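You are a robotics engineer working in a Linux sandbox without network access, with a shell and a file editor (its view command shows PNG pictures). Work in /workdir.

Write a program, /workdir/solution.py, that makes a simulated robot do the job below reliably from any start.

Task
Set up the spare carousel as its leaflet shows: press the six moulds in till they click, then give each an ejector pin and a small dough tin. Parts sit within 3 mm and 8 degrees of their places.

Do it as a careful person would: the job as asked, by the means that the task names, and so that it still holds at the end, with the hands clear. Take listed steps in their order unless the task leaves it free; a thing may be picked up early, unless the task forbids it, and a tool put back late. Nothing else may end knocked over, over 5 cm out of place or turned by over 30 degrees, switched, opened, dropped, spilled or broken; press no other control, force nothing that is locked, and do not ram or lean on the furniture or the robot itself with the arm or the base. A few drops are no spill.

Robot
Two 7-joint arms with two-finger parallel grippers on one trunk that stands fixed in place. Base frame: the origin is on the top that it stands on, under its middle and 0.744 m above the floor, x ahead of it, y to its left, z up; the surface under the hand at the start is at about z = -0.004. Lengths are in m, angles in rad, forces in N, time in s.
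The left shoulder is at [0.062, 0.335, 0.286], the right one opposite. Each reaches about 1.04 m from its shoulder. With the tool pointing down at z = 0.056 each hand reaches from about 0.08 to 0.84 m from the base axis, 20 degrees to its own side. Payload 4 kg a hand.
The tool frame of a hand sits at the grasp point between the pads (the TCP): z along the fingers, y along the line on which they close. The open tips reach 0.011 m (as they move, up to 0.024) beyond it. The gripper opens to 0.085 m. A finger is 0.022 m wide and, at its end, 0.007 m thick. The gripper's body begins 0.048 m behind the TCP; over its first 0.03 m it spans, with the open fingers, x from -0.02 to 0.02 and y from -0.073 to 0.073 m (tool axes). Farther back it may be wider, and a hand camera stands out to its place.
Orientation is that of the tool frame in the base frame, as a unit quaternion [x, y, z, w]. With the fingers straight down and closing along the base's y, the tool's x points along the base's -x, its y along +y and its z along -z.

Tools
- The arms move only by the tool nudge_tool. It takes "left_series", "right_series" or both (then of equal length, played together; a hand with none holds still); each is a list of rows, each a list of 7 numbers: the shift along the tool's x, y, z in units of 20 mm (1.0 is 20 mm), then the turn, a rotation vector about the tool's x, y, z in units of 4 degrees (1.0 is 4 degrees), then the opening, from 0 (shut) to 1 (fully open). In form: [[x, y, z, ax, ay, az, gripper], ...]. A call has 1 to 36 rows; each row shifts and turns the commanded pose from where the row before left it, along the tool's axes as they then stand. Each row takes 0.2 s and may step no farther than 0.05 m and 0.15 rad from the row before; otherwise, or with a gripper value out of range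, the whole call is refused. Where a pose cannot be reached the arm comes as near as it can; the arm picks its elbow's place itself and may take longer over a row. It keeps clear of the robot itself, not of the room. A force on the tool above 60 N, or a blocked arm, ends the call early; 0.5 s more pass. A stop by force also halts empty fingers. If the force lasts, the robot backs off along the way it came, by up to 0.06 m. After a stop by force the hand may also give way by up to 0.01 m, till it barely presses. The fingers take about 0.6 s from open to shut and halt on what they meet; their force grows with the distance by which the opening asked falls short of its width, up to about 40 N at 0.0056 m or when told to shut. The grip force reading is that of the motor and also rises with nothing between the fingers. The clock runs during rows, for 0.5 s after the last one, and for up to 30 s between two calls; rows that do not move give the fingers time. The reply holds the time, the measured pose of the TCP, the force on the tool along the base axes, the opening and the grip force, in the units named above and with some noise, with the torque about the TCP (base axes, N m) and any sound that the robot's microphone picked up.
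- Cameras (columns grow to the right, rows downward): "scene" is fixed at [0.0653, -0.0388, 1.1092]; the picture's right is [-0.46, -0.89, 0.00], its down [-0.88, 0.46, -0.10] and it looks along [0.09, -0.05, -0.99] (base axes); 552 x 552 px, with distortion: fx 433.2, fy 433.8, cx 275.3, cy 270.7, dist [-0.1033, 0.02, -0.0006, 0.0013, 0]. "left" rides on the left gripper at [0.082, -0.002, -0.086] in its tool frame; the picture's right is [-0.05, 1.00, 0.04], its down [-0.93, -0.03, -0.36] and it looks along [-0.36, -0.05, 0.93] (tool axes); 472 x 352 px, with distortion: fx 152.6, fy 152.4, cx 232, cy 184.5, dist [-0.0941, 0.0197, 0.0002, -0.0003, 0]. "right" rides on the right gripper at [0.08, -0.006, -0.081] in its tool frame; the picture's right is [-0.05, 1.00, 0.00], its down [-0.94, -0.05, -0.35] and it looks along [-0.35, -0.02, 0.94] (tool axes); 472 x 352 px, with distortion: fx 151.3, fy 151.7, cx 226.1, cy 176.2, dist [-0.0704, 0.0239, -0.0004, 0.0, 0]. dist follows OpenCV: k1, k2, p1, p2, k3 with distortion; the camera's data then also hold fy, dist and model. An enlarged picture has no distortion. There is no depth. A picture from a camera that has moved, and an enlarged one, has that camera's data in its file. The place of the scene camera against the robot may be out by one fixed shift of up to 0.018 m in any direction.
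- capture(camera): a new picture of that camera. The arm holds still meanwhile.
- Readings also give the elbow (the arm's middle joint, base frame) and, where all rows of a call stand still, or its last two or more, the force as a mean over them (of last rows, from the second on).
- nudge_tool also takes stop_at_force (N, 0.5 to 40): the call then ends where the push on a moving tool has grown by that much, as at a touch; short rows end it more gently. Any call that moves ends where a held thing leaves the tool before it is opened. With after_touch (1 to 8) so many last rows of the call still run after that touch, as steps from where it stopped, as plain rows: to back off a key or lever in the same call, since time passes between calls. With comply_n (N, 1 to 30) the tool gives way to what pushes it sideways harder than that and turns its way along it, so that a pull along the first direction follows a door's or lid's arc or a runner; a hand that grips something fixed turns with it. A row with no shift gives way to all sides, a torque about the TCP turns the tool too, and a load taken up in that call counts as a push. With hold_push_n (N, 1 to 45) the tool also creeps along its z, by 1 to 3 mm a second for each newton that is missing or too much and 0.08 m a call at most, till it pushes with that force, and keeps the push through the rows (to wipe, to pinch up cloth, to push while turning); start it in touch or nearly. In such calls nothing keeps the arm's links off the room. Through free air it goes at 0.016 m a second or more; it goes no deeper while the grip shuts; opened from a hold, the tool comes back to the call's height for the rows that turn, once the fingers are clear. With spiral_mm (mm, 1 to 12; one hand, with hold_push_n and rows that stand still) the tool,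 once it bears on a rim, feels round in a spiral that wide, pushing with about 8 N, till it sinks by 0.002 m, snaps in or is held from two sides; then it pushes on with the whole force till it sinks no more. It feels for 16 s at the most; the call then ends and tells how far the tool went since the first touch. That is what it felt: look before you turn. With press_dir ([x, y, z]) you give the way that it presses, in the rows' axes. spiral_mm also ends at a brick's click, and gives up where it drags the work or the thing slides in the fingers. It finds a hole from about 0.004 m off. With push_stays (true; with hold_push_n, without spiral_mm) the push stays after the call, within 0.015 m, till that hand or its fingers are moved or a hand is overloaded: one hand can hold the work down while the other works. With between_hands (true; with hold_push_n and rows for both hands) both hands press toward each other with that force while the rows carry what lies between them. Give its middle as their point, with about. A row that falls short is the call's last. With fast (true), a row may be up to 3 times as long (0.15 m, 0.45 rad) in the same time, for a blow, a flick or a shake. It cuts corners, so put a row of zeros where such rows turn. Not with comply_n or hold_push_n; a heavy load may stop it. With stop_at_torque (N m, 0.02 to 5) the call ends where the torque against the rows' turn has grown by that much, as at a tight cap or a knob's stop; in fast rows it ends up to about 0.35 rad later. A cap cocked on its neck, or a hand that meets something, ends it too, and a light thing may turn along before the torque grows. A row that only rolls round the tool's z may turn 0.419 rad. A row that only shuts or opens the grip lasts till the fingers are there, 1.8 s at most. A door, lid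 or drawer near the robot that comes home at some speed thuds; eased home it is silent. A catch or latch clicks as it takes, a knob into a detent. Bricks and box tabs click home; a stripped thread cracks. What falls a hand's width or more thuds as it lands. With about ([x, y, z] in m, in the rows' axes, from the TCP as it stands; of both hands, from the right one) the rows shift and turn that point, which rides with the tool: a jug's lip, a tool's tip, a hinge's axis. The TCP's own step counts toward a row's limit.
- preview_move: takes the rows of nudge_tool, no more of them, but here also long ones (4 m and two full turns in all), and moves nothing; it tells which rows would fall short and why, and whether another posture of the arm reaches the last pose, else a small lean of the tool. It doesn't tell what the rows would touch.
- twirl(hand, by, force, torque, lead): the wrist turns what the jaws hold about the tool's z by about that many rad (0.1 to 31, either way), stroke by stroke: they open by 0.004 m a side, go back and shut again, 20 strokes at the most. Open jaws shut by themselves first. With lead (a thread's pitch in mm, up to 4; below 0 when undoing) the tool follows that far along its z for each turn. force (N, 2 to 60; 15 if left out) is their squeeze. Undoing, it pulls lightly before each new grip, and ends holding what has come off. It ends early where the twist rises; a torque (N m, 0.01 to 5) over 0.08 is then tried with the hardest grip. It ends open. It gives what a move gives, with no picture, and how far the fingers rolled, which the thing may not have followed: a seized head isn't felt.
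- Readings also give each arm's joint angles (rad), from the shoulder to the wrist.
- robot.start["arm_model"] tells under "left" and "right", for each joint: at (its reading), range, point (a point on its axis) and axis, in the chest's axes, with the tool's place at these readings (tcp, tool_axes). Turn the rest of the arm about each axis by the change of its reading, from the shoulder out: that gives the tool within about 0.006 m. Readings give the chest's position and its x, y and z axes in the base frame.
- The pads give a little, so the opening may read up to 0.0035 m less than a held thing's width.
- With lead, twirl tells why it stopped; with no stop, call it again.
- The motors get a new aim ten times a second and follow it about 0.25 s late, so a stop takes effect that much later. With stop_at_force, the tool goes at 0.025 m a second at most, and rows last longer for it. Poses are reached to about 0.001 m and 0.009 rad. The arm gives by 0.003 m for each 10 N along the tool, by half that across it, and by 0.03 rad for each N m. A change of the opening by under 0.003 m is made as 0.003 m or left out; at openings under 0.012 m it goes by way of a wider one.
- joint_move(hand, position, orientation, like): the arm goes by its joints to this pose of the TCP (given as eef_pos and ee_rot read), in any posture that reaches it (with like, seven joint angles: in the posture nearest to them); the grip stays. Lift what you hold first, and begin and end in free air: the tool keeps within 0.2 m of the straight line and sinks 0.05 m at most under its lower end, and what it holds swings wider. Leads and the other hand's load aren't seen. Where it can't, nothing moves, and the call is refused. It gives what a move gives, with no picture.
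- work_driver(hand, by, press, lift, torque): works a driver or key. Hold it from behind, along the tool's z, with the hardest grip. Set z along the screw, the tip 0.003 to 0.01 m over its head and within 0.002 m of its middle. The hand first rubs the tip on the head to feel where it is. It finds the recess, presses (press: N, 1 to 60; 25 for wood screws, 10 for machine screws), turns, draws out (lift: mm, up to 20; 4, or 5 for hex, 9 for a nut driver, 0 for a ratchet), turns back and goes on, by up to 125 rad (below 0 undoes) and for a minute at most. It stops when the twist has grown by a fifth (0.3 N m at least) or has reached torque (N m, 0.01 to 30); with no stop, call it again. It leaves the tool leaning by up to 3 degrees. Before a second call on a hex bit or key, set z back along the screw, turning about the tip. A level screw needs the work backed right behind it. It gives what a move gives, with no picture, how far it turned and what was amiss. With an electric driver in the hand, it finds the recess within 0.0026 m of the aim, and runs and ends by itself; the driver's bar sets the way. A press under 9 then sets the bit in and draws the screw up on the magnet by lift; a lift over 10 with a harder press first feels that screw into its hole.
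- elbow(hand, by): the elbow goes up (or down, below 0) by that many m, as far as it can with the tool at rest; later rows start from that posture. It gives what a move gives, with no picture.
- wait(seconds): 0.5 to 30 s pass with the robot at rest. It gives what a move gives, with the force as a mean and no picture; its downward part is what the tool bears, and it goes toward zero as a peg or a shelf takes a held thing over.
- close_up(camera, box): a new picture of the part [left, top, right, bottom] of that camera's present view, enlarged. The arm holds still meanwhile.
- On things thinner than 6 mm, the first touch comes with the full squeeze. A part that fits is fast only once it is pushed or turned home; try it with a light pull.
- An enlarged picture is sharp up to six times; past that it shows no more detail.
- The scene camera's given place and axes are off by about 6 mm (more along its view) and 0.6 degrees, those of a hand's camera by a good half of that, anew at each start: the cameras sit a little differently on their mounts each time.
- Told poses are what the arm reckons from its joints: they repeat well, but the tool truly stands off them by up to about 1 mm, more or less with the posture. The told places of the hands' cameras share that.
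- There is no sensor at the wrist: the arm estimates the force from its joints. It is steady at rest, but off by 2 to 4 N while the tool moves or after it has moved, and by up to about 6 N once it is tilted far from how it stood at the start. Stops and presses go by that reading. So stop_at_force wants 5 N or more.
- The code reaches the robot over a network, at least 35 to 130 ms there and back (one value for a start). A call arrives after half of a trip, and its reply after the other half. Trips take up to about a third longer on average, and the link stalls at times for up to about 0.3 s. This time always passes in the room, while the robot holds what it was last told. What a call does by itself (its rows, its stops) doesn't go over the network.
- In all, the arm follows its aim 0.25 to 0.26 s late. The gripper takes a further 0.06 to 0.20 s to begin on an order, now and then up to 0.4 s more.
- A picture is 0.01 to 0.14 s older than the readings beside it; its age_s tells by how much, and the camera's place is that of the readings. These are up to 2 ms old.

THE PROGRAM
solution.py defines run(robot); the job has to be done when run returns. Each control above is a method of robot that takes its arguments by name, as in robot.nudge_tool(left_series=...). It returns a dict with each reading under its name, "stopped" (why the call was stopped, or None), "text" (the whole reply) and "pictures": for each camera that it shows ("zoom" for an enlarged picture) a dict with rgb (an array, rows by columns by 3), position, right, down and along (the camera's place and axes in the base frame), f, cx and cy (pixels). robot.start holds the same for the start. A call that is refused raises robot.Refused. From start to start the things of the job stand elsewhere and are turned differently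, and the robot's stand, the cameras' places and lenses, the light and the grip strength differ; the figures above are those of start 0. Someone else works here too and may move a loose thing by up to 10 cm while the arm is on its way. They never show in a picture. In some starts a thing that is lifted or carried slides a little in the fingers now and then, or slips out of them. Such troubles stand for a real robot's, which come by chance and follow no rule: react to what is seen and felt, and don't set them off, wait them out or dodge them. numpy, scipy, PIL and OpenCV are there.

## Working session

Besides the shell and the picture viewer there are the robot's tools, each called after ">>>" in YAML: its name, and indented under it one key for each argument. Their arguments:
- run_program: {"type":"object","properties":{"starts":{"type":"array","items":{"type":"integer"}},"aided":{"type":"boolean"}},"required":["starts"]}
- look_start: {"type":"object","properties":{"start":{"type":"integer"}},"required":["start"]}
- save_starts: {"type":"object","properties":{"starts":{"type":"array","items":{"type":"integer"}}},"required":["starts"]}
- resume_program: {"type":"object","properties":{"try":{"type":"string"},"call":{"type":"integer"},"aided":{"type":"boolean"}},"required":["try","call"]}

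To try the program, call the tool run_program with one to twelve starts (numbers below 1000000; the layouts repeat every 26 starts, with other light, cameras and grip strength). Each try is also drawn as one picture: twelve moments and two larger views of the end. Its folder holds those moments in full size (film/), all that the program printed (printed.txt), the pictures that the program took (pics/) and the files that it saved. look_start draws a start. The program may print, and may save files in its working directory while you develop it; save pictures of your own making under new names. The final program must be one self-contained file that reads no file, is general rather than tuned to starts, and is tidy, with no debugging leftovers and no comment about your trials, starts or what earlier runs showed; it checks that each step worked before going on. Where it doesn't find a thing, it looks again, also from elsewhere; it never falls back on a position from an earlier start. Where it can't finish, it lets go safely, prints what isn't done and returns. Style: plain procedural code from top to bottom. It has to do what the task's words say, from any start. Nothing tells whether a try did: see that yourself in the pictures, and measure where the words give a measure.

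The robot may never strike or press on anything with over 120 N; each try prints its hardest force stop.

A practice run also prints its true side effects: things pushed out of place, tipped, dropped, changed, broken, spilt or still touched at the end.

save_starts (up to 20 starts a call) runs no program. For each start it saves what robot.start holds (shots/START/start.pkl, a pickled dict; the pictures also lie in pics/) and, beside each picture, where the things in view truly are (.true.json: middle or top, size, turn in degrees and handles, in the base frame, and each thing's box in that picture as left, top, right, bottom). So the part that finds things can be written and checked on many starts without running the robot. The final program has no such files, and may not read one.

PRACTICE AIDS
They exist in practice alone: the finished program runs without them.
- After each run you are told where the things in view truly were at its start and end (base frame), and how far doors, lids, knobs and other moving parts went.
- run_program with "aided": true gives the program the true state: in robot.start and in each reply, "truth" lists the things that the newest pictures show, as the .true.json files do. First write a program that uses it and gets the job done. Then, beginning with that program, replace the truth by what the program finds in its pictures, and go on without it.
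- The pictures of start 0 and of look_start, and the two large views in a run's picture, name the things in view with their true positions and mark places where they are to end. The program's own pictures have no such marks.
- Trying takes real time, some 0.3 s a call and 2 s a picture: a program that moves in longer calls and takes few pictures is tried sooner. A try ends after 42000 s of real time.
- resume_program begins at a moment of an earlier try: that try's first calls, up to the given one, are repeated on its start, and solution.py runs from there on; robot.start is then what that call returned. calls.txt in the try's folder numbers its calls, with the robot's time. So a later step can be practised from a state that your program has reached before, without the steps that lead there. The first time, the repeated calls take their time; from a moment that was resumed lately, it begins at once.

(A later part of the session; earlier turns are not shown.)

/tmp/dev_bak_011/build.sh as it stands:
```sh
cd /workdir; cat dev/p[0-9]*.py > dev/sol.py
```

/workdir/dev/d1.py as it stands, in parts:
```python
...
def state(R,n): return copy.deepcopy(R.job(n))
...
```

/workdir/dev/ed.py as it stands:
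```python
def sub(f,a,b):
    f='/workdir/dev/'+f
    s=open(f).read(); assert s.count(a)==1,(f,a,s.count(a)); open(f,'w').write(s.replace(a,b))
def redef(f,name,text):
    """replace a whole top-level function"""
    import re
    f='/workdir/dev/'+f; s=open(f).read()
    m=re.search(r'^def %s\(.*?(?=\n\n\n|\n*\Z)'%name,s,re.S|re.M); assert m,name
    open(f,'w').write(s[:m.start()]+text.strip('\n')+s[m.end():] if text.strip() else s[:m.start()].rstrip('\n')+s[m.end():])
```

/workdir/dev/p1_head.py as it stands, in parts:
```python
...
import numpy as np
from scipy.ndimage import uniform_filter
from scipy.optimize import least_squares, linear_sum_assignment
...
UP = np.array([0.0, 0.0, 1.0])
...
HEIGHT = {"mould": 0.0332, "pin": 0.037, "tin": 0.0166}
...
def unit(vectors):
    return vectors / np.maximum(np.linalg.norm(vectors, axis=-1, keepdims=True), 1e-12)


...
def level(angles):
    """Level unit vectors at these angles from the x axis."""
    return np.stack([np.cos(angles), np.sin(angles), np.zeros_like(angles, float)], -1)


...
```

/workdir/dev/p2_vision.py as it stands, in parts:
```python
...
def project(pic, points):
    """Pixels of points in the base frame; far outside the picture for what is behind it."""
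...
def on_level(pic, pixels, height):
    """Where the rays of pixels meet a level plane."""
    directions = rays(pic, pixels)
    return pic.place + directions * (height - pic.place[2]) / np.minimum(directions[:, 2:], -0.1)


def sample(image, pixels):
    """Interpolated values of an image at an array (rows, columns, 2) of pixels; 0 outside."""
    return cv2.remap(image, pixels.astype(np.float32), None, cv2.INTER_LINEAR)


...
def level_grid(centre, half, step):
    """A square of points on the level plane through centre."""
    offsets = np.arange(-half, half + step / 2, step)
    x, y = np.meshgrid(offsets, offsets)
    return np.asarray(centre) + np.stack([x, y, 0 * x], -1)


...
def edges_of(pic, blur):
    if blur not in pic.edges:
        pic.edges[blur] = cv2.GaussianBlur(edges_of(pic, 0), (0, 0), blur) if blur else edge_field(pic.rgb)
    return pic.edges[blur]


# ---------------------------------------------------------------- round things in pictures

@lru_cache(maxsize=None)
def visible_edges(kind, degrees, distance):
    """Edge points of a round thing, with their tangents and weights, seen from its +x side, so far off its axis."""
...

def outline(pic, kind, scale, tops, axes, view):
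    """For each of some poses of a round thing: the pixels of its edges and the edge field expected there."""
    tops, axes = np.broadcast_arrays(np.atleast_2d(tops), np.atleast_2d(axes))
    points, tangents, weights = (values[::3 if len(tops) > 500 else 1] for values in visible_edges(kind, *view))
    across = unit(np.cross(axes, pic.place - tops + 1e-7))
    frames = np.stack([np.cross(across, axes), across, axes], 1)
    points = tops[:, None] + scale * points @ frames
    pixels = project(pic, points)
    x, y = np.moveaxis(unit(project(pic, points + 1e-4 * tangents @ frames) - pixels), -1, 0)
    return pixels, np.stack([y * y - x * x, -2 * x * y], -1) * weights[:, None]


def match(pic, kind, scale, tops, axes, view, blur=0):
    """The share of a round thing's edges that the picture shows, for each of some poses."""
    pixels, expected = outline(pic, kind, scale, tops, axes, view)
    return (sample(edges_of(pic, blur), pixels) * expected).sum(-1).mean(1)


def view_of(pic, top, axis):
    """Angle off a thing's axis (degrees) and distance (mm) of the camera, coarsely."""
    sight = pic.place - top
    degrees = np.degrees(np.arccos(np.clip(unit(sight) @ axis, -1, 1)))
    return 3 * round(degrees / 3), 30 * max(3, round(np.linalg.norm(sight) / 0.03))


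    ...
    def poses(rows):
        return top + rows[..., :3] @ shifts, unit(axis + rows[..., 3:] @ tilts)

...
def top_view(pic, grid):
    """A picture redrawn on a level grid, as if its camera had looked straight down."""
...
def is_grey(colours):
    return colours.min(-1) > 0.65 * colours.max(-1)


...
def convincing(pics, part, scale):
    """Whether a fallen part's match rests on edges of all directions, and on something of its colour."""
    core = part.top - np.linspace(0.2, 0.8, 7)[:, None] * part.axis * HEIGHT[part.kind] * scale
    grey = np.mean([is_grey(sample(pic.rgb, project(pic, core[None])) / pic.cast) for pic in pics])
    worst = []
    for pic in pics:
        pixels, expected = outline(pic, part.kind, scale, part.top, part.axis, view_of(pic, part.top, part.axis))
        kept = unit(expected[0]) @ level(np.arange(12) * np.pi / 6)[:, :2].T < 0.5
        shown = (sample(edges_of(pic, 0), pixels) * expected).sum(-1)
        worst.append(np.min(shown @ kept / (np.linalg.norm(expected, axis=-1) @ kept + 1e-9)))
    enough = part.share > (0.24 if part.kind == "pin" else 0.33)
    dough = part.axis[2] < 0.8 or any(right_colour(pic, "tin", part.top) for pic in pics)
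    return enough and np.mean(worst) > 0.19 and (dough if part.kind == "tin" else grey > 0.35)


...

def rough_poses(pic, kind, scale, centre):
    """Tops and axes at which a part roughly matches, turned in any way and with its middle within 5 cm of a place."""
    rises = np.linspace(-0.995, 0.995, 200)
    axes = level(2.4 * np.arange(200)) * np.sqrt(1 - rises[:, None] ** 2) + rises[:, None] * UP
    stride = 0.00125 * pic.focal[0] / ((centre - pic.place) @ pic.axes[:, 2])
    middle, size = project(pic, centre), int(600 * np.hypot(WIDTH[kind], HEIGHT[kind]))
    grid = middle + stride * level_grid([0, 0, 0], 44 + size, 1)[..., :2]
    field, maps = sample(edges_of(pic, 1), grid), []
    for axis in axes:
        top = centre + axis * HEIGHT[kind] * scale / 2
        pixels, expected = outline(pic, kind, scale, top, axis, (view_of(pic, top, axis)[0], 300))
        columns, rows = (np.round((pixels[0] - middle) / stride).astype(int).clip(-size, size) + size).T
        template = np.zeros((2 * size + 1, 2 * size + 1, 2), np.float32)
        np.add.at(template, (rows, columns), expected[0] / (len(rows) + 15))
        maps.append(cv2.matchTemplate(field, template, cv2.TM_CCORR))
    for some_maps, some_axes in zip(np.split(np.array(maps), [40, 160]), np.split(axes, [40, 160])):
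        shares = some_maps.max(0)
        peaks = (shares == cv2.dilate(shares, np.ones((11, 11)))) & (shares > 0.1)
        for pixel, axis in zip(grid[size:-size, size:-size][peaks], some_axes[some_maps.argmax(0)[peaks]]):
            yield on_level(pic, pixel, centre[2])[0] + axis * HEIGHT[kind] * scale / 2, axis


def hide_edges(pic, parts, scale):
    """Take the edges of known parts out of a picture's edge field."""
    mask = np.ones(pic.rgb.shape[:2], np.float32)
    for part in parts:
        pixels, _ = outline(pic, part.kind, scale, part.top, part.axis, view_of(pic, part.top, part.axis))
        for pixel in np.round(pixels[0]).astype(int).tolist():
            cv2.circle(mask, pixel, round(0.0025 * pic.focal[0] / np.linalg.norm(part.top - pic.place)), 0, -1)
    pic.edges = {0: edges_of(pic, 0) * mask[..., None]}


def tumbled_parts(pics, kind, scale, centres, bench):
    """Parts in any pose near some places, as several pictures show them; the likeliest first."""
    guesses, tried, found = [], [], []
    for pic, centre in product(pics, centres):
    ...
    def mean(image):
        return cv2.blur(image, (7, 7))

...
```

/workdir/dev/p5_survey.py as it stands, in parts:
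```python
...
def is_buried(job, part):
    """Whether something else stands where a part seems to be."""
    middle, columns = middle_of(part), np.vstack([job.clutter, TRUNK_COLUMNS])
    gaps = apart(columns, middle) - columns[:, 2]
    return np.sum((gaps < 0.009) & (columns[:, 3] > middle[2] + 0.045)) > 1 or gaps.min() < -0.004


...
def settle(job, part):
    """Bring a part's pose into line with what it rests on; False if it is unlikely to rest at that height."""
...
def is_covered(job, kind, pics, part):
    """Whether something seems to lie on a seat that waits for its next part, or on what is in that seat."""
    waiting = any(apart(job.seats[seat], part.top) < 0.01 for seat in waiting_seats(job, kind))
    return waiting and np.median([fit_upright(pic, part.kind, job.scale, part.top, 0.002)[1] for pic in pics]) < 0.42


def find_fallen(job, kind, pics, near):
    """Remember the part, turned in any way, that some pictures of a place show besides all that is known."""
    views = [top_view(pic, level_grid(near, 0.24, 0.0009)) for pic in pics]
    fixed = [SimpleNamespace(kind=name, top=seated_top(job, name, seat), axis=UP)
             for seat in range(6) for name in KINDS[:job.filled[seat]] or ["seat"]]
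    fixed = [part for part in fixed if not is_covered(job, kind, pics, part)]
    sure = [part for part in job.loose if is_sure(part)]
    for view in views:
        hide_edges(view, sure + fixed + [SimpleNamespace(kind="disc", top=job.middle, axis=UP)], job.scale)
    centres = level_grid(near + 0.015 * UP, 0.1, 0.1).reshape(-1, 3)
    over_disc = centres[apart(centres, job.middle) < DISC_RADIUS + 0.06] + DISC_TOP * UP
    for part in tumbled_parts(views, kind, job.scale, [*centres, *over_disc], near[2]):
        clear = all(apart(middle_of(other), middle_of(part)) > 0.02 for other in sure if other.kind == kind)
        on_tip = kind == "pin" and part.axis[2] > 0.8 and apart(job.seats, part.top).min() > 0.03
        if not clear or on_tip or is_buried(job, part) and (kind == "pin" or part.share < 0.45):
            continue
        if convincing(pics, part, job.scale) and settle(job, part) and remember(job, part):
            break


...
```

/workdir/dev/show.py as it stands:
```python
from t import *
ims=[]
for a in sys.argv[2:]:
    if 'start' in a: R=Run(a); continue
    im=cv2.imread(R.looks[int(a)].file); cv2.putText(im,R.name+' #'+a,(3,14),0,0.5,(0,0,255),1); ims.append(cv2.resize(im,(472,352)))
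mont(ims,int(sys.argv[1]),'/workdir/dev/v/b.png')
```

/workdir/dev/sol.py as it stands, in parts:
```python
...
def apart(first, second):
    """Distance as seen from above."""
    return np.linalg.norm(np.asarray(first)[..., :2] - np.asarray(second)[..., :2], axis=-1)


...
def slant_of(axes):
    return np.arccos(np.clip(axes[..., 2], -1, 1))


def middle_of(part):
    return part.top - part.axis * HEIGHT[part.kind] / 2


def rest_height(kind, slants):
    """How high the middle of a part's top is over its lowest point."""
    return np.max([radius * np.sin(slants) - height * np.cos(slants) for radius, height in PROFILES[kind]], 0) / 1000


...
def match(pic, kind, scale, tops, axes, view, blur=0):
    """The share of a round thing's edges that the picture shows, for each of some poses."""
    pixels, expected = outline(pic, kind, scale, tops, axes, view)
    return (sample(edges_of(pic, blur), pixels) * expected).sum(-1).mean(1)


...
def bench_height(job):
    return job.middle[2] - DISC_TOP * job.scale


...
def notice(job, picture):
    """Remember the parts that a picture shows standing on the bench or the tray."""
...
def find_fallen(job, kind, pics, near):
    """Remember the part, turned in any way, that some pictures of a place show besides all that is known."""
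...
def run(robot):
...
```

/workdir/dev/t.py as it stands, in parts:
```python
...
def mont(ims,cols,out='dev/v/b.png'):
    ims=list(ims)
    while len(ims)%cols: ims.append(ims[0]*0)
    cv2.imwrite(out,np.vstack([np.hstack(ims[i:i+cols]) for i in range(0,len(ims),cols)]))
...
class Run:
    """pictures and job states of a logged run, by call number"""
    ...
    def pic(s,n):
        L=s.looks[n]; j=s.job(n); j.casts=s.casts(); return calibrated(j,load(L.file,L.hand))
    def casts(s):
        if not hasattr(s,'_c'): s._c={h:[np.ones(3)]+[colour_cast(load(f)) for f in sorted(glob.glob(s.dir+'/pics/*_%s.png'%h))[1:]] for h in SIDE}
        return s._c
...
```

View /workdir/dev/v/b.png

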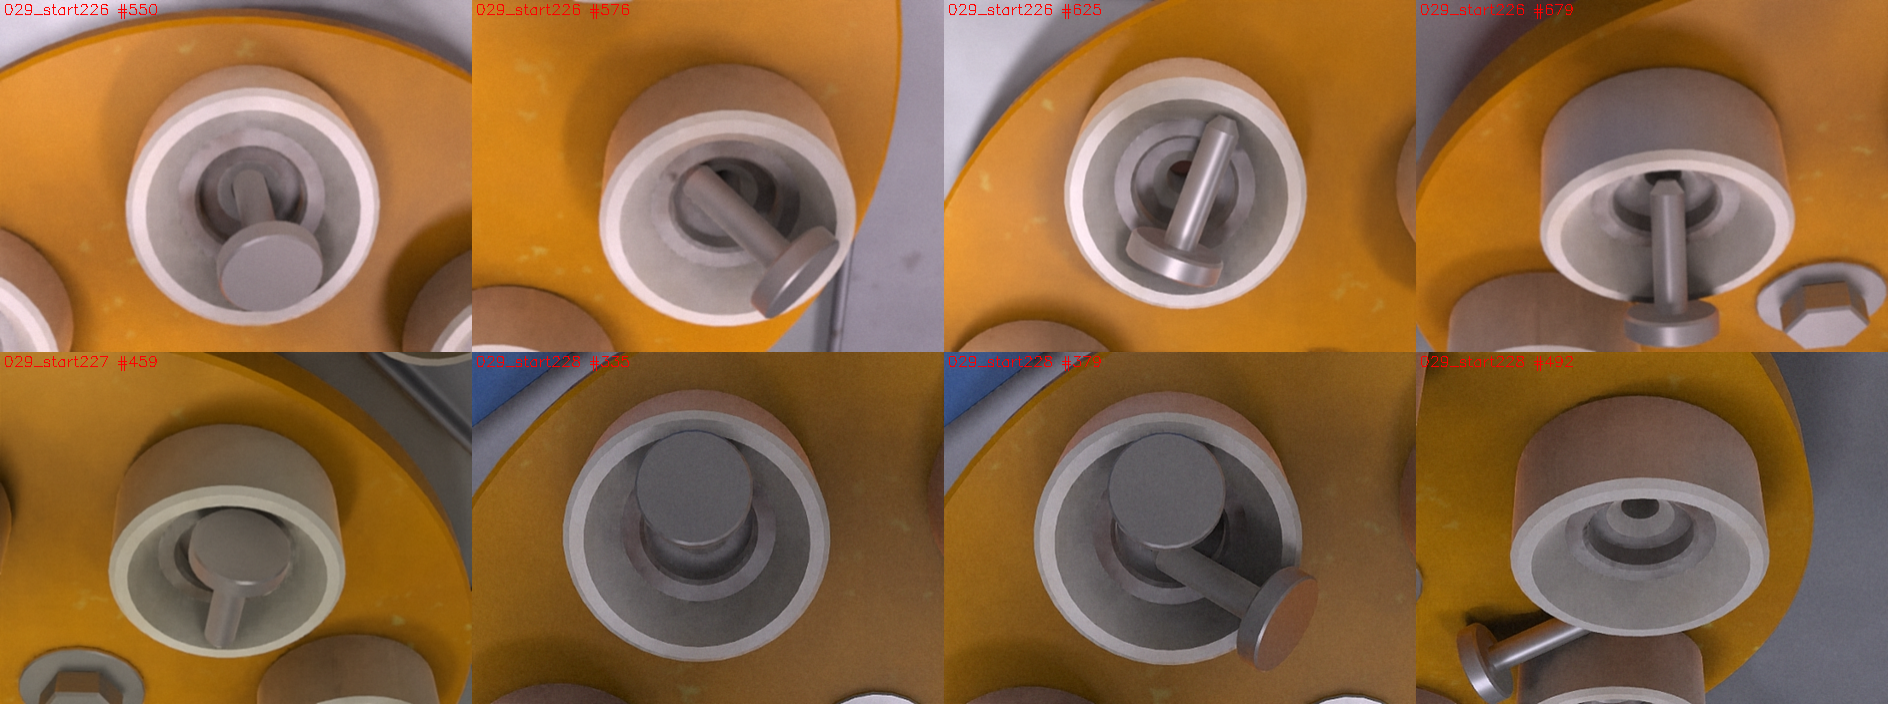

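```bash
cd /workdir/dev && cat d1.py build.sh ed.py res.py; ls *.py | tr '\n' ' '; python3 show.py 3 029_start226 579 581 583 029_start228 495 497 499 2>&1 | tail -1; grep -n "look" ../runs/029_start226/printed.txt | awk '{print $2}' | tr '\n' ' ' | cut -c1-900
```

```text
from t import *
import copy
def state(R,n): return copy.deepcopy(R.job(n))
def plot(job,c=None,half=0.5,size=700):
    c=job.middle if c is None else c
    im=np.full((size,size,3),255,np.uint8); k=size/2/half
    P=lambda p:(int(size/2-(p[1]-c[1])*k),int(size/2-(p[0]-c[0])*k))
    hand=list(job.camera_error)[0]
    cols=obstacles(job,hand,job.now[other_hand(hand)+'_joint angles'])
    for x,y,r,t in sorted(cols.tolist(),key=lambda c:c[3]):
        v=int(np.clip(t/0.3,0,1)*255); col=cv2.applyColorMap(np.uint8([[v]]),cv2.COLORMAP_JET)[0,0].tolist()
        if r>20: 
            n=unit(np.array([x,y])); p=np.array([x,y])-r*n; cv2.line(im,P(p+2*n[::-1]*[1,-1]),P(p-2*n[::-1]*[1,-1]),(0,0,0),2)
        elif r<1: cv2.circle(im,P((x,y)),max(int(r*k),2),col,-1 if r<0.01 else 1)
    for b in job.bare: cv2.drawMarker(im,P(b),(0,160,0),0,8)
    return im
def why(job,hand,part,grip,lean,n=3):
    tilt = Rotation.from_euler("ZY", [np.arctan2(part.axis[1], part.axis[0]), slant_of(part.axis)])
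    axes = tilt.as_matrix() @ pointing(np.arange(36) * np.pi / 18, lean); places=grip_place(job,part,grip,axes)
    columns = obstacles(job, hand, posture(other_hand(hand), *parking_pose(job, other_hand(hand))), part.top)
    J=[posture(hand,p,axes) for p in (places,places+LIFT*UP,hover_place(places,axes))]
    ok=within_limits(np.array(J)).all(0)&(axes[:,2,2]<-0.3)&(abs(axes[:,2,1])<0.4)
    T=np.array([crowding(hand,j,hand_spheres(grip.width+JAW_ROOM),columns) for j in J[::2]])
    return [(round(float(T[:,i].max()),2),'lean %.0f'%np.degrees(lean),'head %d'%(i*10),'hover' if T[1,i].max()>T[0,i].max() else 'grip','sph %d'%T[:,i].max(0).argmax()) for i in np.flatnonzero(ok)]
if __name__=='__main__':
  ims=[]
  for r,n,kind,xy in (('014_start3',421,'pin',(0.555,-0.589)),('014_start3',447,'tin',(0.383,-0.697)),('014_start12',627,'tin',(0.129,-0.365)),('014_start1',700,'tin',(0.35,-0.116))):
    job=state(Run(r),n); p=min(job.loose,key=lambda p:apart(p.top,xy)); print(r,kind,p.top,p.axis)
    for hand in job.camera_error:
        for foot in (0,1):
            print(' ',hand,foot,sorted(sum([why(job,hand,p,grip_on(job,kind,foot),l) for l in np.radians(np.arange(-180,180,10))],[]))[:3])
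    if n!=447: ims.append(plot(job,size=600))
  mont(ims,3,'/workdir/dev/v/b.png')
cd /workdir; cat dev/p[0-9]*.py > dev/sol.$$ && mv dev/sol.$$ dev/sol.py
def sub(f,a,b):
    f='/workdir/dev/'+f
    s=open(f).read(); assert s.count(a)==1,(f,a,s.count(a)); open(f,'w').write(s.replace(a,b))
def redef(f,name,text):
    """replace a whole top-level function"""
    import re
    f='/workdir/dev/'+f; s=open(f).read()
    m=re.search(r'^def %s\(.*?(?=\n\n\n|\n*\Z)'%name,s,re.S|re.M); assert m,name
    open(f,'w').write(s[:m.start()]+text.strip('\n')+s[m.end():] if text.strip() else s[:m.start()].rstrip('\n')+s[m.end():])
"""build a solution.py that resumes a logged run: python3 dev/res.py RUN n body.py"""
import sys,pickle,base64,zlib,glob,json,numpy as np
run,n,body=sys.argv[1],int(sys.argv[2]),sys.argv[3]
st=pickle.load(open(f'/workdir/runs/{run}/states.pkl','rb'))[n]
k=int(run.split('start')[1])
start=pickle.load(open(f'/workdir/shots/{k}/start.pkl','rb'))
for p in start['pictures'].values(): p['rgb']=np.zeros_like(p['rgb'])
blob=base64.b64encode(zlib.compress(pickle.dumps((st,start))))
src=''.join(open(f).read() for f in sorted(glob.glob('/workdir/dev/p[0-9]*.py')))+open('/workdir/dev/log.py').read()
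src+=open(body).read()+f'''

def _run(robot):
    import pickle,base64,zlib
    st,start=pickle.loads(zlib.decompress(base64.b64decode({blob!r})))
    class P:
        def __getattr__(s,k): return start if k=="start" else getattr(robot,k)
    st.setdefault("refusals",[0]*6); st.setdefault("casts",{{h:[np.ones(3)] for h in SIDE}}); job=SimpleNamespace(**st); job.robot=P(); _N[0]={n}
    experiment(job)
'''
open('/workdir/solution.py','w').write(src)
aimstat.py b0.py base.py bs.py cal.py cal2.py d0.py d1.py d2.py d3.py ds.py e.py ed.py ev.py ev2.py hf.py k0.py k1.py log.py m.py mast.py mast2.py meas0.py mont.py n0.py p1_head.py p2_vision.py p3_arm.py p4_move.py p5_survey.py p6_plan.py p7_job.py pf0.py pf1.py pf2.py pf3.py pl0.py pl1.py pn0.py pn1.py prof.py prof2.py prof3.py q.py res.py rg.py rs.py s0.py s1.py s2.py s3.py s4.py s5.py show.py sol.py sv0.py sv1.py sv2.py sv3.py sv4.py t.py tr.py u1.py w.py w0.py w1.py x1.py x2.py #8 #9 #16 #17 #24 #25 #37 #38 #45 #46 #53 #54 #61 #62 #69 #70 #77 #78 #85 #86 #95 #97 #99 #102 #104 #116 #118 #120 #122 #124 #132 #135 #138 #144 #157 #160 #166 #177 #180 #186 #193 #196 #198 #200 #203 #206 #224 #226 #228 #231 #234 #240 #247 #250 #252 #254 #257 #260 #273 #275 #277 #280 #283 #295 #297 #299 #302 #305 #311 #325 #328 #336 #338 #340 #343 #346 #354 #356 #358 #361 #364 #370 #377 #390 #393 #399 #412 #415 #422 #429 #432 #434 #436 #440 #444 #446 #448 #450 #452 #454 #458 #461 #473 #475 #477 #480 #483 #489 #496 #499 #501 #503 #506 #509 #517 #534 #537 #543 #550 #553 #555 #557 #560 #563 #569 #576 #579 #581 #583 #591 #594 #600 #607 #609 #612 #618 #625 #634 #636 #638 #642 #645 #651 #658 #661 #664 #672 #679 #682 #684 #686 #688 #690 #692 #694 #696 #698 #701 #704 #711 #718 #721 #724 #730 #738 #741 #743 #745 #752 #755 #764 #771 #773 #781 #783 #785 #788 #791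 #797 #805 #808 #810 #812 #815 #818 
```

```bash
cd /workdir/dev && cat bs.py; for r in $(ls ../runs); do n=$(grep -c "^SEARCH" ../runs/$r/printed.txt 2>/dev/null); [ -f ../runs/$r/states.pkl ] && echo -n "$r:$n "; done
```

```text
from d1 import *
def runs():
    seen={}
    for d in sorted(glob.glob('/workdir/runs/0[12]*_start*')):
        if os.path.exists(d+'/states.pkl') and 'EXPLORED' in open(d+'/printed.txt').read() and int(d.split('/')[-1][:3])>=14: seen[int(d.split('start')[1])%26]=d.split('/')[-1]
    return [seen[k] for k in sorted(seen)]
def first(R):
    n=int([l for l in R.log if l.startswith('PLAN')][0].split()[1][1:]); job=state(R,n); job.refusals=[0]*6
    ns=[k for k in R.looks if k<n and (k+1 in R.looks or k-1 in R.looks)]
    pics=[correct(load(R.looks[k].file,R.looks[k].hand),job.camera_error.get(R.looks[k].hand,np.zeros(6))) for k in ns]
    return job,pics
def mosaic(job,pics,c,half=0.45,size=600):
    g=level_grid([*c[:2],bench_height(job)],half,2*half/(size-1)); im=np.zeros((size,size,3),np.uint8); best=np.full((size,size),9.)
    for p in pics:
        d=np.where(in_view(p,g,2),apart(g,p.place),9); s=sample(p.rgb,project(p,g)); d[s.max(-1)<45]+=1; m=d<best; im[m]=s[m]; best[m]=d[m]
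    return np.ascontiguousarray(im.transpose(1,0,2)[::-1,::-1,::-1]),lambda p:(int(size/2-(p[1]-c[1])*size/2/half),int(size/2-(p[0]-c[0])*size/2/half))
if __name__=='__main__':
    print(runs()); ims=[]
    for r in ('021_start30','021_start26','020_start50','021_start28','021_start59','020_start25'):
        job,pics=first(Run(r)); im,P=mosaic(job,pics,job.middle+[0,0.15,0],size=480)
        for b in job.bare: cv2.drawMarker(im,P(b),(0,255,0),0,8)
        ims.append(im[30:-30])
    mont(ims,3,'/workdir/dev/v/b.png')
009_start0:14 009_start20:14 009_start3:19 010_start0:14 010_start20:8 010_start3:14 011_start1:0 011_start10:1 011_start11:0 011_start12:4 011_start13:2 011_start14:0 011_start2:0 011_start4:0 011_start5:4 011_start6:1 012_start1:0 012_start10:7 012_start12:3 012_start13:4 012_start20:6 012_start3:4 013_start10:11 013_start12:4 013_start13:0 013_start20:2 013_start3:0 014_start1:11 014_start10:4 014_start12:8 014_start3:11 015_start17:24 015_start18:6 015_start19:31 015_start21:7 016_start15:4 016_start16:0 016_start7:14 016_start8:1 016_start9:0 018_start7:0 019_start7:0 020_start22:0 020_start23:0 020_start25:6 020_start33:0 020_start41:1 020_start50:2 021_start26:7 021_start28:3 021_start30:27 021_start31:5 021_start32:1 021_start37:0 021_start40:2 021_start59:7 023_start30:26 024_start30:3 025_start209:6 025_start211:0 025_start213:1 025_start214:2 025_start216:2 025_start217:1 025_start218:33 025_start220:0 026_start208:69 026_start210:0 026_start212:6 026_start215:24 026_start218:0 026_start219:0 026_start221:9 026_start222:0 026_start223:1 026_start224:4 028_start215:1 029_start225:10 029_start226:42 029_start227:12 029_start228:12 
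```

View /workdir/dev/v/b.png

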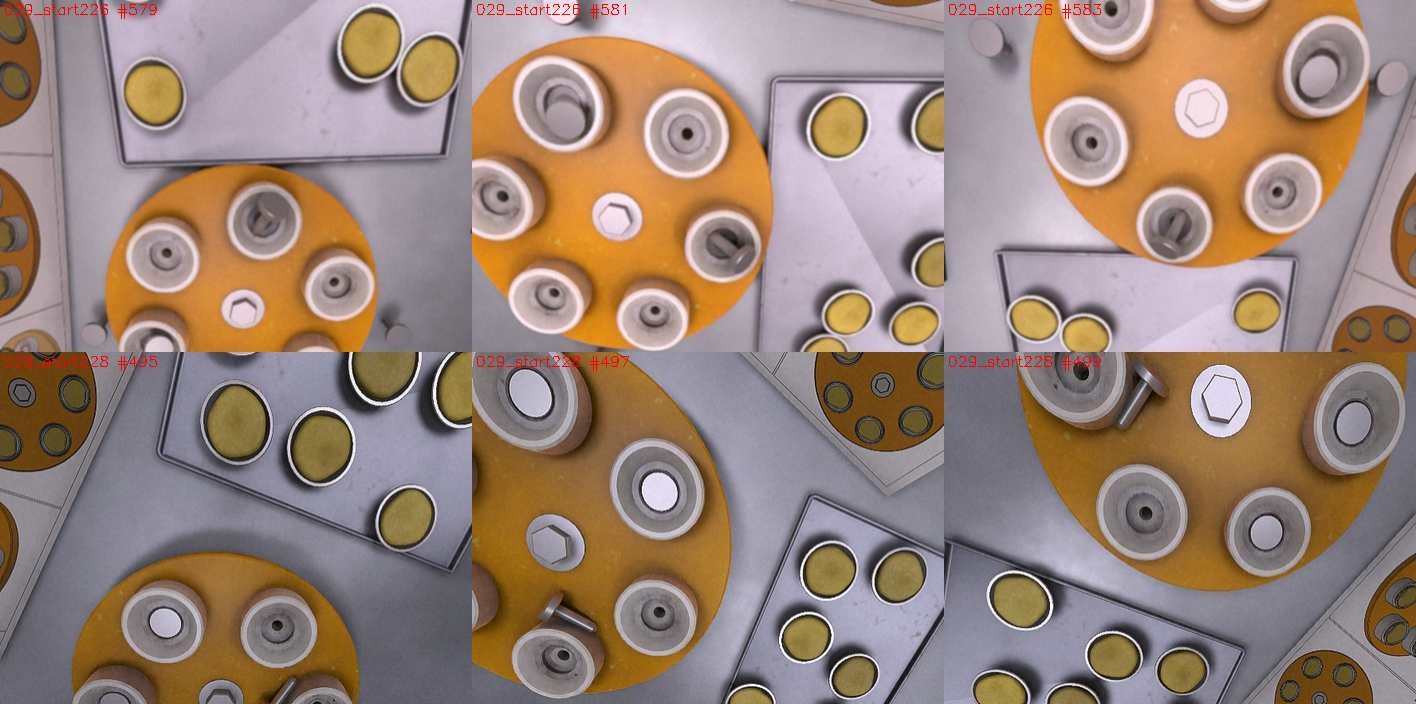

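```bash
cd /workdir && cat > dev/slips.py <<'EOF'
import glob,re
for d in sorted(glob.glob('/workdir/runs/0[12]*_start*')):
    L=open(d+'/printed.txt').read().split('\n'); kind=None; phase=''
    for i,l in enumerate(L):
        if l.startswith('PLAN'): kind=l.split()[2]; phase='take'; k=0; dropped=False
        if l.startswith('DROPPING'): dropped=True
        if l.startswith('AIM target'): phase='aim'; k=0
        if l.startswith('   #') and 'look' not in l:
            if kind: k+=1
            if 'left the tool' in l and not dropped:
                dropped=True
                nxt=[x.split('#')[0][:12] for x in L[i+1:i+30] if not x.startswith('   #')][:1]
                print(d.split('/')[-1][:3],d.split('start')[1],kind,phase,k,l.split()[3],nxt)
EOF
python3 dev/slips.py | awk '{print $3,$4,($4=="aim"?$5:""),$6,$7,$8}' | sort | uniq -c; ls -d runs/0[12]*_start* | wc -l
```

```text
      1 mould aim 33 nudge ['RIM PRESS
      1 mould take  jm [' TUMBLED
      5 mould take  jm ['TRAVEL FAILE']
      7 mould take  nudge ['TAKE FAILED
      2 pin take  jm ['TRAVEL FAILE']
      3 pin take  nudge ['TAKE FAILED
      1 tin aim 3 nudge ['SEATED tin
      2 tin take  jm ['TRAVEL FAILE']
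      2 tin take  nudge ['TAKE FAILED
79Traceback (most recent call last):
  File "/workdir/dev/slips.py", line 3, in <module>
    L=open(d+'/printed.txt').read().split('\n'); kind=None; phase=''
      ~~~~^^^^^^^^^^^^^^^^^^
FileNotFoundError: [Errno 2] No such file or directory: '/workdir/runs/017_start7/printed.txt'
```

```bash
cd /workdir && sed -i "s#runs/0\[12\]\*_start\*')#runs/0[12]*_start*/printed.txt')#; s#open(d+'/printed.txt')#open(d)#; s#d.split('/')\[-1\]\[:3\],d.split('start')\[1\]#d.split('/')[-2][:3],d.split('start')[1].split('/')[0]#" dev/slips.py && python3 dev/slips.py | awk '{print $3,$4,($4=="aim"?$5:""),$6,$7,$8}' | sort | uniq -c
```

```text
      1 None 9  ['TRAVEL FAILE'] 
      1 mould aim 33 nudge ['RIM PRESS
      1 mould take  jm [' TUMBLED
      8 mould take  jm ['TRAVEL FAILE']
      1 mould take  nudge ['SEARCH ']
     17 mould take  nudge ['TAKE FAILED
      1 pin take  jm [' TUMBLED
      2 pin take  jm ['TRAVEL FAILE']
     15 pin take  nudge ['TAKE FAILED
      1 tin aim 1 nudge ['NOT SEATED
      1 tin aim 2 nudge ['SEATED tin
      4 tin aim 3 nudge ['NOT SEATED
      1 tin aim 3 nudge ['SEATED tin
      4 tin take  jm ['TRAVEL FAILE']
      3 tin take  nudge ['TAKE FAILED
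```

```bash
cd /workdir/dev && cat > ff.py <<'EOF'
"""benchmark of find_fallen on logged searches: python3 ff.py TAG part nparts [filter]"""
from d1 import *
def cases(pat='0[12]*_start*'):
    for d in sorted(glob.glob('/workdir/runs/'+pat)):
        name=d.split('/')[-1]
        if not os.path.exists(d+'/states.pkl') or int(name[:3])<14 or 'EXPLORED' not in open(d+'/printed.txt').read(): continue
        cur=None; last=None; streak=0
        for l in open(d+'/printed.txt'):
            if l.startswith('PLAN') and 'NONE' not in l: streak=0
            if l.startswith('SEARCH'):
                cur=SimpleNamespace(run=name,n=int(l.split()[1][1:]),kind=l.split()[2],near=np.array([float(x) for x in re.findall(r'\[(.*?)\]',l)[0].split()]),looks=[]); streak+=1; cur.streak=streak
            elif cur and re.match(r'   #\d+ look',l): cur.looks.append(int(l.split()[0][1:]))
            elif cur and l.startswith('  TUMBLED'): cur.line=l.strip(); yield cur; cur=None
            elif l.startswith('FOUND'): cur=None
_R={}
def setup(c):
    R=_R.setdefault(c.run,None) or _R.__setitem__(c.run,Run(c.run)) or _R[c.run]
    job=state(R,c.looks[-1]); job.refusals=getattr(job,'refusals',[0]*6); job.casts=R.casts()
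    pics=[R.pic(n) for n in c.looks]
    for p in pics: notice(job,p)
    return job,pics,np.r_[c.near[:2],bench_height(job)]
def result(c):
    job,pics,near=setup(c); before=list(job.loose); keep=[]
    f=S.tumbled_parts
    def g(*a,**k):
        r=f(*a,**k); keep.extend(copy.deepcopy(r)); return r
    S.tumbled_parts=g; t=time.time()
    try: S.find_fallen(job,c.kind,pics,near)
    finally: S.tumbled_parts=f
    new=[p for p in job.loose if not any(p is o for o in before)]
    return SimpleNamespace(found=new[0] if new else None,cands=keep,time=time.time()-t)
def fmt(p): return 'none' if p is None else '%.2f %d,%d,%d z%.2f'%(p.share,*(p.top*1000),p.axis[2])
def get(run,n): return [c for c in cases(run) if c.n==n][0]
if __name__=='__main__':
    C=[c for c in cases() if c.streak<=3 and not (c.run=='029_start226' and c.n>1000 and c.n<1400)]
    out={}
    for c in C[int(sys.argv[2])::int(sys.argv[3])]:
        out[c.run,c.n]=r=result(c); print(c.run,c.n,c.kind,fmt(r.found),'%.0fs'%r.time,flush=True)
    pickle.dump(out,open('/workdir/dev/ff_%s_%s.pkl'%(sys.argv[1],sys.argv[2]),'wb'))
EOF
python3 -c "
from ff import *
C=list(cases()); print(len(C), len([c for c in C if c.streak<=3])); print([c.line.split()[1] for c in C[::12]])"
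export OMP_NUM_THREADS=1 OPENBLAS_NUM_THREADS=1; (NB=1 python3 ff.py old 0 2 > ff0.txt 2>&1 &) ; (NB=1 python3 ff.py old 1 2 > ff1.txt 2>&1 &) ; sleep 60; cat ff0.txt ff1.txt
```

```text
323 232
['52.8s', '41.5s', '90.9s', '57.9s', '102.1s', '75.8s', '64.3s', '73.6s', '44.2s', '42.8s', '85.3s', '140.6s', '83.6s', '46.0s', '60.1s', '95.5s', '78.3s', '50.8s', '163.7s', '185.2s', '39.8s', '39.9s', '48.4s', '45.4s', '58.1s', '56.6s', '62.8s']
014_start1 383 pin none 47s
```

```bash
cd /workdir/dev && pkill -f "ff.py old"; export OMP_NUM_THREADS=1 OPENBLAS_NUM_THREADS=1; python3 -c "
from ff import *
import cProfile,pstats
c=get('029_start228',492)
cProfile.run('r=result(c)','/tmp/p')
print(fmt(r.found),[fmt(p) for p in r.cands[:5]])
pstats.Stats('/tmp/p').sort_stats('cumtime').print_stats(22)" | cut -c1-150 | grep -v "^$"
```

```text
none ['0.34 284,-63,50 z0.12', '0.34 284,-63,50 z0.12', '0.33 284,-63,51 z0.13', '0.33 505,-233,28 z0.84', '0.31 285,-63,56 z0.21']
Tue Jan  5 10:26:46 2027    /tmp/p
         8069467 function calls (8068865 primitive calls) in 111.359 seconds
   Ordered by: cumulative time
   List reduced from 428 to 22 due to restriction <22>
   ncalls  tottime  percall  cumtime  percall filename:lineno(function)
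        1    0.000    0.000  111.359  111.359 {built-in method builtins.exec}
        1    0.000    0.000  111.359  111.359 <string>:1(<module>)
        1    0.000    0.000  111.359  111.359 /workdir/dev/ff.py:22(result)
        1    0.001    0.001  106.830  106.830 /workdir/dev/sol.py:1058(find_fallen)
        1    0.001    0.001  105.023  105.023 /workdir/dev/ff.py:25(g)
        1    0.061    0.061  105.020  105.020 /workdir/dev/sol.py:444(tumbled_parts)
     4701    0.232    0.000   72.062    0.015 /workdir/dev/sol.py:248(joint_match)
    15174    0.988    0.000   71.608    0.005 /workdir/dev/sol.py:235(match)
      276    0.146    0.001   69.033    0.250 /workdir/dev/sol.py:254(climb)
       31    0.011    0.000   67.966    2.192 /workdir/dev/sol.py:295(fit_pose)
    24273   10.880    0.000   67.350    0.003 /workdir/dev/sol.py:223(outline)
     3666    0.231    0.000   67.217    0.018 /workdir/dev/sol.py:303(score)
     3635    0.041    0.000   66.755    0.018 /workdir/dev/sol.py:316(<lambda>)
    48828   30.041    0.001   39.147    0.001 /workdir/dev/sol.py:130(project)
      994    0.956    0.001   31.868    0.032 /workdir/dev/sol.py:412(rough_poses)
     9000   22.282    0.002   22.282    0.002 {matchTemplate}
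   189570   19.317    0.000   19.317    0.000 {method 'reduce' of 'numpy.ufunc' objects}
    64628    0.202    0.000   13.487    0.000 {method 'sum' of 'numpy.ndarray' objects}
    86840    2.334    0.000    9.195    0.000 /workdir/dev/sol.py:75(unit)
        1    0.000    0.000    4.529    4.529 /workdir/dev/ff.py:16(setup)
```

```bash
cd /workdir/dev && cp -r /workdir/dev/p[0-9]*.py /tmp/ && mkdir -p keep30 && cp p[0-9]*.py keep30/ && python3 - <<'EOF'
from ed import *
redef('p2_vision.py','outline','''
def outline(pic, kind, scale, tops, axes, view):
    """For each of some poses of a round thing: its edges' pixels, free of distortion, and the edge field due there."""
    tops, axes = np.broadcast_arrays(np.atleast_2d(tops), np.atleast_2d(axes))
    points, tangents, weights = (values[::3 if len(tops) > 500 else 1] for values in visible_edges(kind, *view))
    tops, axes = (tops - pic.place) @ pic.axes, axes @ pic.axes
    across = unit(np.cross(tops + 1e-7, axes))
    frames = np.float32([np.cross(across, axes), across, axes]).T
    x, y, z = frames @ np.float32(scale * points.T) + np.float32(tops.T[..., None])
    dx, dy, dz = frames @ np.float32(tangents.T)
    flat = (x + 1j * y) / np.maximum(z, 1e-3)
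    way = dx + 1j * dy - flat * dz
    pixels = np.stack([pic.middle[0] + pic.focal[0] * flat.real, pic.middle[1] + pic.focal[1] * flat.imag], -1)
    return pixels, -way ** 2 * (np.float32(weights) / (way.real ** 2 + way.imag ** 2 + 1e-12))
''')
redef('p2_vision.py','match','''
def match(pic, kind, scale, tops, axes, view, blur=0):
    """The share of a round thing's edges that the picture shows, for each of some poses."""
    pixels, due = outline(pic, kind, scale, tops, axes, view)
    return (edges_at(pic, pixels, blur) * due.conj()).real.mean(1)
''')
sub('p2_vision.py','''    return pic.edges[blur]
''','''    return pic.edges[blur]


def edges_at(pic, pixels, blur=0):
    """The edge field at an array (rows, columns, 2) of pixels, as complex numbers."""
    return sample(edges_of(pic, blur), pixels).view(np.complex64)[..., 0]
''')
redef('p2_vision.py','rough_poses','''
def rough_poses(pic, kind, scale, centre):
    """Tops and axes at which a part roughly matches, turned in any way and with its middle within 5 cm of a place."""
    rises = np.linspace(-0.995, 0.995, 200)
    axes = level(2.4 * np.arange(200)) * np.sqrt(1 - rises[:, None] ** 2) + rises[:, None] * UP
    stride = 0.00125 * pic.focal[0] / ((centre - pic.place) @ pic.axes[:, 2])
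    middle, size = project(pic, centre), 39
    grid = middle + stride * level_grid([0, 0, 0], 44 + size, 1)[..., :2]
    templates = np.zeros((len(axes), 168, 168), np.complex64)
    for axis, template in zip(axes, templates):
        top = centre + axis * HEIGHT[kind] * scale / 2
        (pixels,), (due,) = outline(pic, kind, scale, top, axis, (view_of(pic, top, axis)[0], 300))
        columns, rows = (np.round((pixels - middle) / stride).astype(int).clip(-size, size) + size).T
        np.add.at(template, (rows, columns), due / (len(rows) + 15))
    maps = ifft2(fft2(edges_at(pic, grid, 1), (168, 168)) * fft2(templates).conj()).real[:, :89, :89]
    for some_maps, some_axes in zip(np.split(maps, [40, 160]), np.split(axes, [40, 160])):
        shares = some_maps.max(0)
        peaks = (shares == cv2.dilate(shares, np.ones((11, 11)))) & (shares > 0.1)
        for pixel, axis in zip(grid[size:-size, size:-size][peaks], some_axes[some_maps.argmax(0)[peaks]]):
            yield on_level(pic, pixel, centre[2])[0] + axis * HEIGHT[kind] * scale / 2, axis
''')
sub('p2_vision.py','''        pixels, expected = outline(pic, part.kind, scale, part.top, part.axis, view_of(pic, part.top, part.axis))
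        kept = unit(expected[0]) @ level(np.arange(12) * np.pi / 6)[:, :2].T < 0.5
        shown = (sample(edges_of(pic, 0), pixels) * expected).sum(-1)
        worst.append(np.min(shown @ kept / (np.linalg.norm(expected, axis=-1) @ kept + 1e-9)))''',
'''        pixels, due = outline(pic, part.kind, scale, part.top, part.axis, view_of(pic, part.top, part.axis))
        kept = np.cos(np.angle(due.T) - np.arange(12) * np.pi / 6) < 0.5
        worst.append(np.min((edges_at(pic, pixels) * due.conj()).real @ kept / (abs(due) @ kept + 1e-9)))''')
sub('p1_head.py','from scipy.ndimage','from scipy.fft import fft2, ifft2\nfrom scipy.ndimage')
EOF
export OMP_NUM_THREADS=1 OPENBLAS_NUM_THREADS=1; python3 -c "
from ff import *
import cProfile,pstats
print(np.__version__)
c=get('029_start228',492)
job,pics,near=setup(c); print(edges_of(pics[0],0).dtype, edges_of(top_view(pics[0],level_grid(near,.1,.001)),1).dtype)
cProfile.run('r=result(c)','/tmp/p')
print(fmt(r.found),[fmt(p) for p in r.cands[:5]])
pstats.Stats('/tmp/p').sort_stats('tottime').print_stats(12)" | cut -c1-150 | grep -v "^$"
```

```text
2.3.5
float32 float32
none ['0.34 284,-63,50 z0.12', '0.34 284,-63,50 z0.12', '0.33 284,-63,51 z0.13', '0.33 505,-233,28 z0.84', '0.31 285,-63,56 z0.21']
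Tue Jan  5 10:27:54 2027    /tmp/p
         6706795 function calls (6706244 primitive calls) in 35.480 seconds
   Ordered by: internal time
   List reduced from 378 to 12 due to restriction <12>
   ncalls  tottime  percall  cumtime  percall filename:lineno(function)
    24082    8.358    0.000   15.387    0.001 /workdir/dev/sol.py:229(outline)
      135    8.061    0.060    8.061    0.060 {built-in method scipy.fft._pocketfft.pypocketfft.c2c}
    15504    2.349    0.000    2.349    0.000 {remap}
   100089    1.302    0.000    1.302    0.000 {method 'reduce' of 'numpy.ufunc' objects}
      994    1.114    0.001   14.932    0.015 /workdir/dev/sol.py:420(rough_poses)
    81445    0.950    0.000    0.950    0.000 {method 'conj' of 'numpy.ndarray' objects}
      286    0.897    0.003    1.582    0.006 /workdir/dev/sol.py:197(visible_edges)
```

```bash
cd /workdir/dev && export OMP_NUM_THREADS=1 OPENBLAS_NUM_THREADS=1; (NB=1 python3 ff.py old 0 2 > ff0.txt 2>&1 &) ; (NB=1 python3 ff.py old 1 2 > ff1.txt 2>&1 &) ; sleep 3
cat > fv.py <<'EOF'
"""crops of search pictures around a place: python3 fv.py run:n:x,y[,z] ..."""
from ff import *
def crop(pic,p,half=0.045,size=200,parts=(),scale=1):
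    u=project(pic,np.array(p)); r=half*pic.focal[0]/((np.array(p)-pic.place)@pic.axes[:,2]); k=size/2/r
    M=np.array([[k,0,size/2-k*u[0]],[0,k,size/2-k*u[1]]]); im=cv2.warpAffine(np.ascontiguousarray(pic.rgb[:,:,::-1]),M,(size,size),flags=cv2.INTER_CUBIC)
    for q,col in zip(parts,((0,0,255),(0,255,0),(255,0,0))):
        if q is None: continue
        px,_=outline(pic,q.kind,scale,q.top,q.axis,view_of(pic,q.top,q.axis))
        for v in px[0]@M[:,:2].T+M[:,2]:
            if abs(v).max()<1e4: cv2.circle(im,tuple(int(x) for x in np.round(v*8)),4,col,-1,cv2.LINE_AA,3)
    return im
if __name__=='__main__':
    ims=[]
    for run,n,seat in (('029_start226',550,0),('029_start226',576,4),('029_start226',625,5),('029_start226',679,1),('029_start227',459,4),('029_start228',335,1)):
        R=Run(run); ns=[k for k in R.looks if k>n][:3]; job=R.job(n)
        ims+=[crop(R.pic(k),job.seats[seat]+0.025*UP) for k in ns]
    mont(ims,6,'/workdir/dev/v/b.png')
EOF
python3 fv.py
```

```text
(no output)
```

View /workdir/dev/v/b.png

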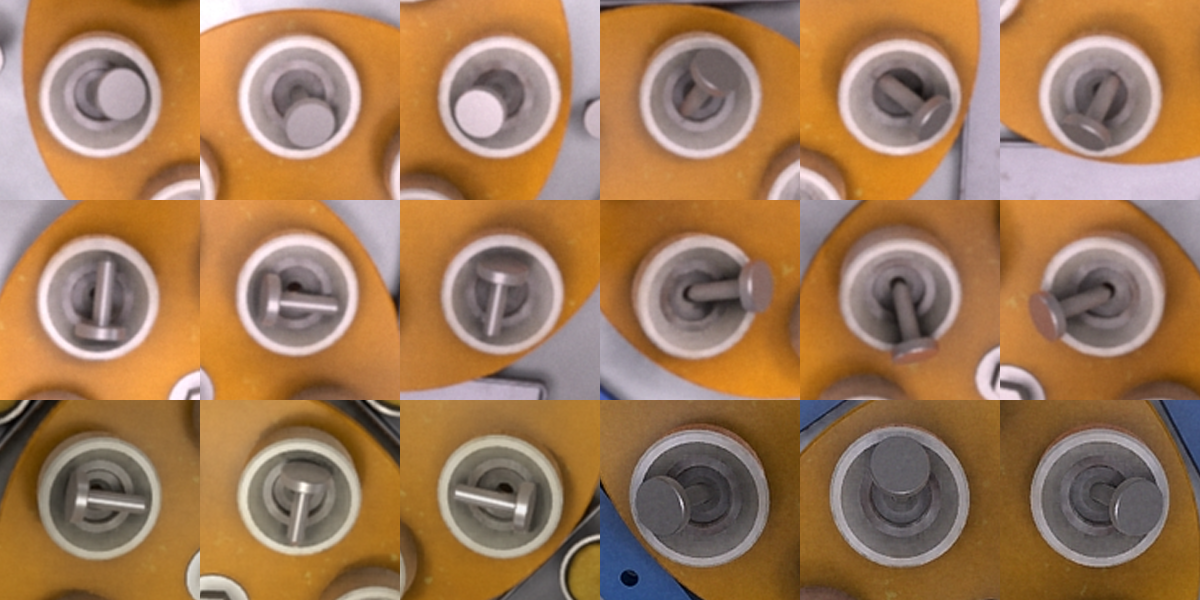

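```bash
cd /workdir/dev && python3 - <<'EOF'
from ed import *
redef('p2_vision.py','hide_edges','''
def hide_edges(pic, parts, scale):
    """Take out of a picture's edge field whatever runs along the edges of known parts."""
    field = edges_of(pic, 0).copy()
    for part in parts:
        (pixels,), due = outline(pic, part.kind, scale, part.top, part.axis, view_of(pic, part.top, part.axis))
        reach = round(0.0025 * pic.focal[0] / np.linalg.norm(part.top - pic.place))
        spots = np.round(pixels[:, None] + level_grid([0, 0, 0], reach, 1).reshape(-1, 3)[:, :2])
        agreement = edges_at(pic, spots) * due.T.conj()
        columns, rows = spots[agreement.real > 0.6 * abs(agreement)].astype(int).T
        field[rows, columns] = 0
    pic.edges = {0: field}
''')
sub('p5_survey.py','''if not is_covered(job, kind, pics, part)]''','''if kind == "pin" or not is_covered(job, kind, pics, part)]''')
EOF
cat > f1.py <<'EOF'
from fv import *
def explain(job,pics,p):
    core = p.top - np.linspace(0.2, 0.8, 7)[:, None] * p.axis * HEIGHT[p.kind] * job.scale
    grey=[is_grey(sample(pic.rgb, project(pic, core[None])) / pic.cast).mean() for pic in pics]; worst=[]
    for pic in pics:
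        pixels, due = outline(pic, p.kind, job.scale, p.top, p.axis, view_of(pic, p.top, p.axis))
        kept = np.cos(np.angle(due.T) - np.arange(12) * np.pi / 6) < 0.5
        worst.append(np.min((edges_at(pic, pixels) * due.conj()).real @ kept / (abs(due) @ kept + 1e-9)))
    low=p.top[2]-rest_height(p.kind,slant_of(p.axis))*job.scale
    return '%s g%s w%s low %.0f/%.0f conv %d set %d bur %d'%(fmt(p),np.round(grey,1),np.round(worst,2),(low-bench_height(job))*1000,(low-job.middle[2])*1000,convincing(pics,p,job.scale),settle(job,copy.deepcopy(p)),is_buried(job,p))
if __name__=='__main__':
  ims=[]
  for a in sys.argv[1:]:
    if 'start' in a: run=a; continue
    c=[c for c in cases(run) if c.n==int(a)]
    if not c:
        R=Run(run); L=R.looks[int(a)]; c=[SimpleNamespace(run=run,n=int(a),kind=L.kind,near=R.job(int(a)).seats[L.seat],looks=[k for k in R.looks if k>int(a)][:3])]
    c=c[0]; r=result(c); job,pics,near=setup(c); print(run,a,'FOUND',fmt(r.found)); seen=[]
    for p in r.cands:
        if len(seen)<2 and all(apart(p.top,o.top)>0.005 for o in seen): seen.append(p); print('   ',explain(job,pics,p))
    p=r.found or r.cands[0]
    ims+=[crop(pic,middle_of(p),parts=[r.found,None if r.found else p],scale=job.scale) for pic in (pics*2)[:3]]
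  mont(ims,6,'/workdir/dev/v/b.png')
EOF
export OMP_NUM_THREADS=1 OPENBLAS_NUM_THREADS=1; python3 f1.py 029_start226 550 576 625 679 029_start227 459 029_start228 335 379 492
```

```text
029_start226 550 FOUND 0.43 390,-178,70 z0.98
    0.43 390,-178,67 z0.98 g[1. 1. 1.] w[0.59 0.51 0.58] low 41/-3 conv 1 set 1 bur 0
    0.39 518,-219,42 z0.91 g[0. 0. 1.] w[0.32 0.26 0.27] low 18/-26 conv 0 set 0 bur 1
029_start226 576 FOUND 0.27 438,-317,2 z0.15
    0.29 435,-307,-2 z-0.09 g[1. 1. 1.] w[ 0.08  0.05 -0.  ] low -4/-48 conv 0 set 1 bur 0
    0.27 428,-310,-6 z-0.16 g[1. 1. 1.] w[0.16 0.17 0.2 ] low -8/-52 conv 0 set 0 bur 0
029_start226 625 FOUND none
    0.36 520,-289,48 z0.87 g[0.  0.  0.1] w[0.3  0.24 0.24] low 26/-18 conv 0 set 0 bur 1
    0.35 512,-257,35 z0.96 g[0.9 0.  1. ] w[0.32 0.15 0.23] low 10/-34 conv 1 set 1 bur 0
029_start226 679 FOUND 0.41 314,-145,66 z0.70
    0.41 314,-145,66 z0.70 g[1. 1. 1.] w[0.46 0.37 0.44] low 49/6 conv 1 set 1 bur 0
    0.35 508,-122,19 z0.99 g[1.  1.  0.7] w[0.25 0.3  0.35] low -7/-51 conv 1 set 0 bur 0
029_start227 459 FOUND none
    0.29 444,-760,-1 z-0.07 g[1. 1. 1.] w[0.25 0.23 0.21] low -8/-52 conv 1 set 0 bur 0
    0.26 436,-838,3 z-0.05 g[1. 1. 1.] w[-0.04  0.01  0.04] low -3/-47 conv 0 set 1 bur 0
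029_start228 335 FOUND none
    0.23 353,47,80 z1.00 g[1. 1. 1.] w[0.3  0.37 0.4 ] low 45/-5 conv 0 set 1 bur 0
    0.20 290,132,27 z0.18 g[0. 0. 0.] w[ 0.04  0.12 -0.04] low 19/-30 conv 0 set 0 bur 0
029_start228 379 FOUND 0.25 354,47,85 z0.99
    0.25 354,47,82 z0.99 g[1. 1. 1.] w[0.21 0.43 0.29] low 47/-3 conv 1 set 1 bur 0
    0.23 289,132,27 z0.19 g[0. 0. 0.] w[ 0.04  0.11 -0.01] low 19/-30 conv 0 set 0 bur 0
029_start228 492 FOUND 0.28 285,-65,62 z0.18
    0.33 505,-233,28 z0.84 g[0.3 0.  0.4] w[0.22 0.17 0.41] low -2/-51 conv 0 set 1 bur 0
    0.30 512,-147,-13 z-0.38 g[1.  0.4 1. ] w[0.17 0.03 0.18] low -19/-69 conv 0 set 0 bur 1
```

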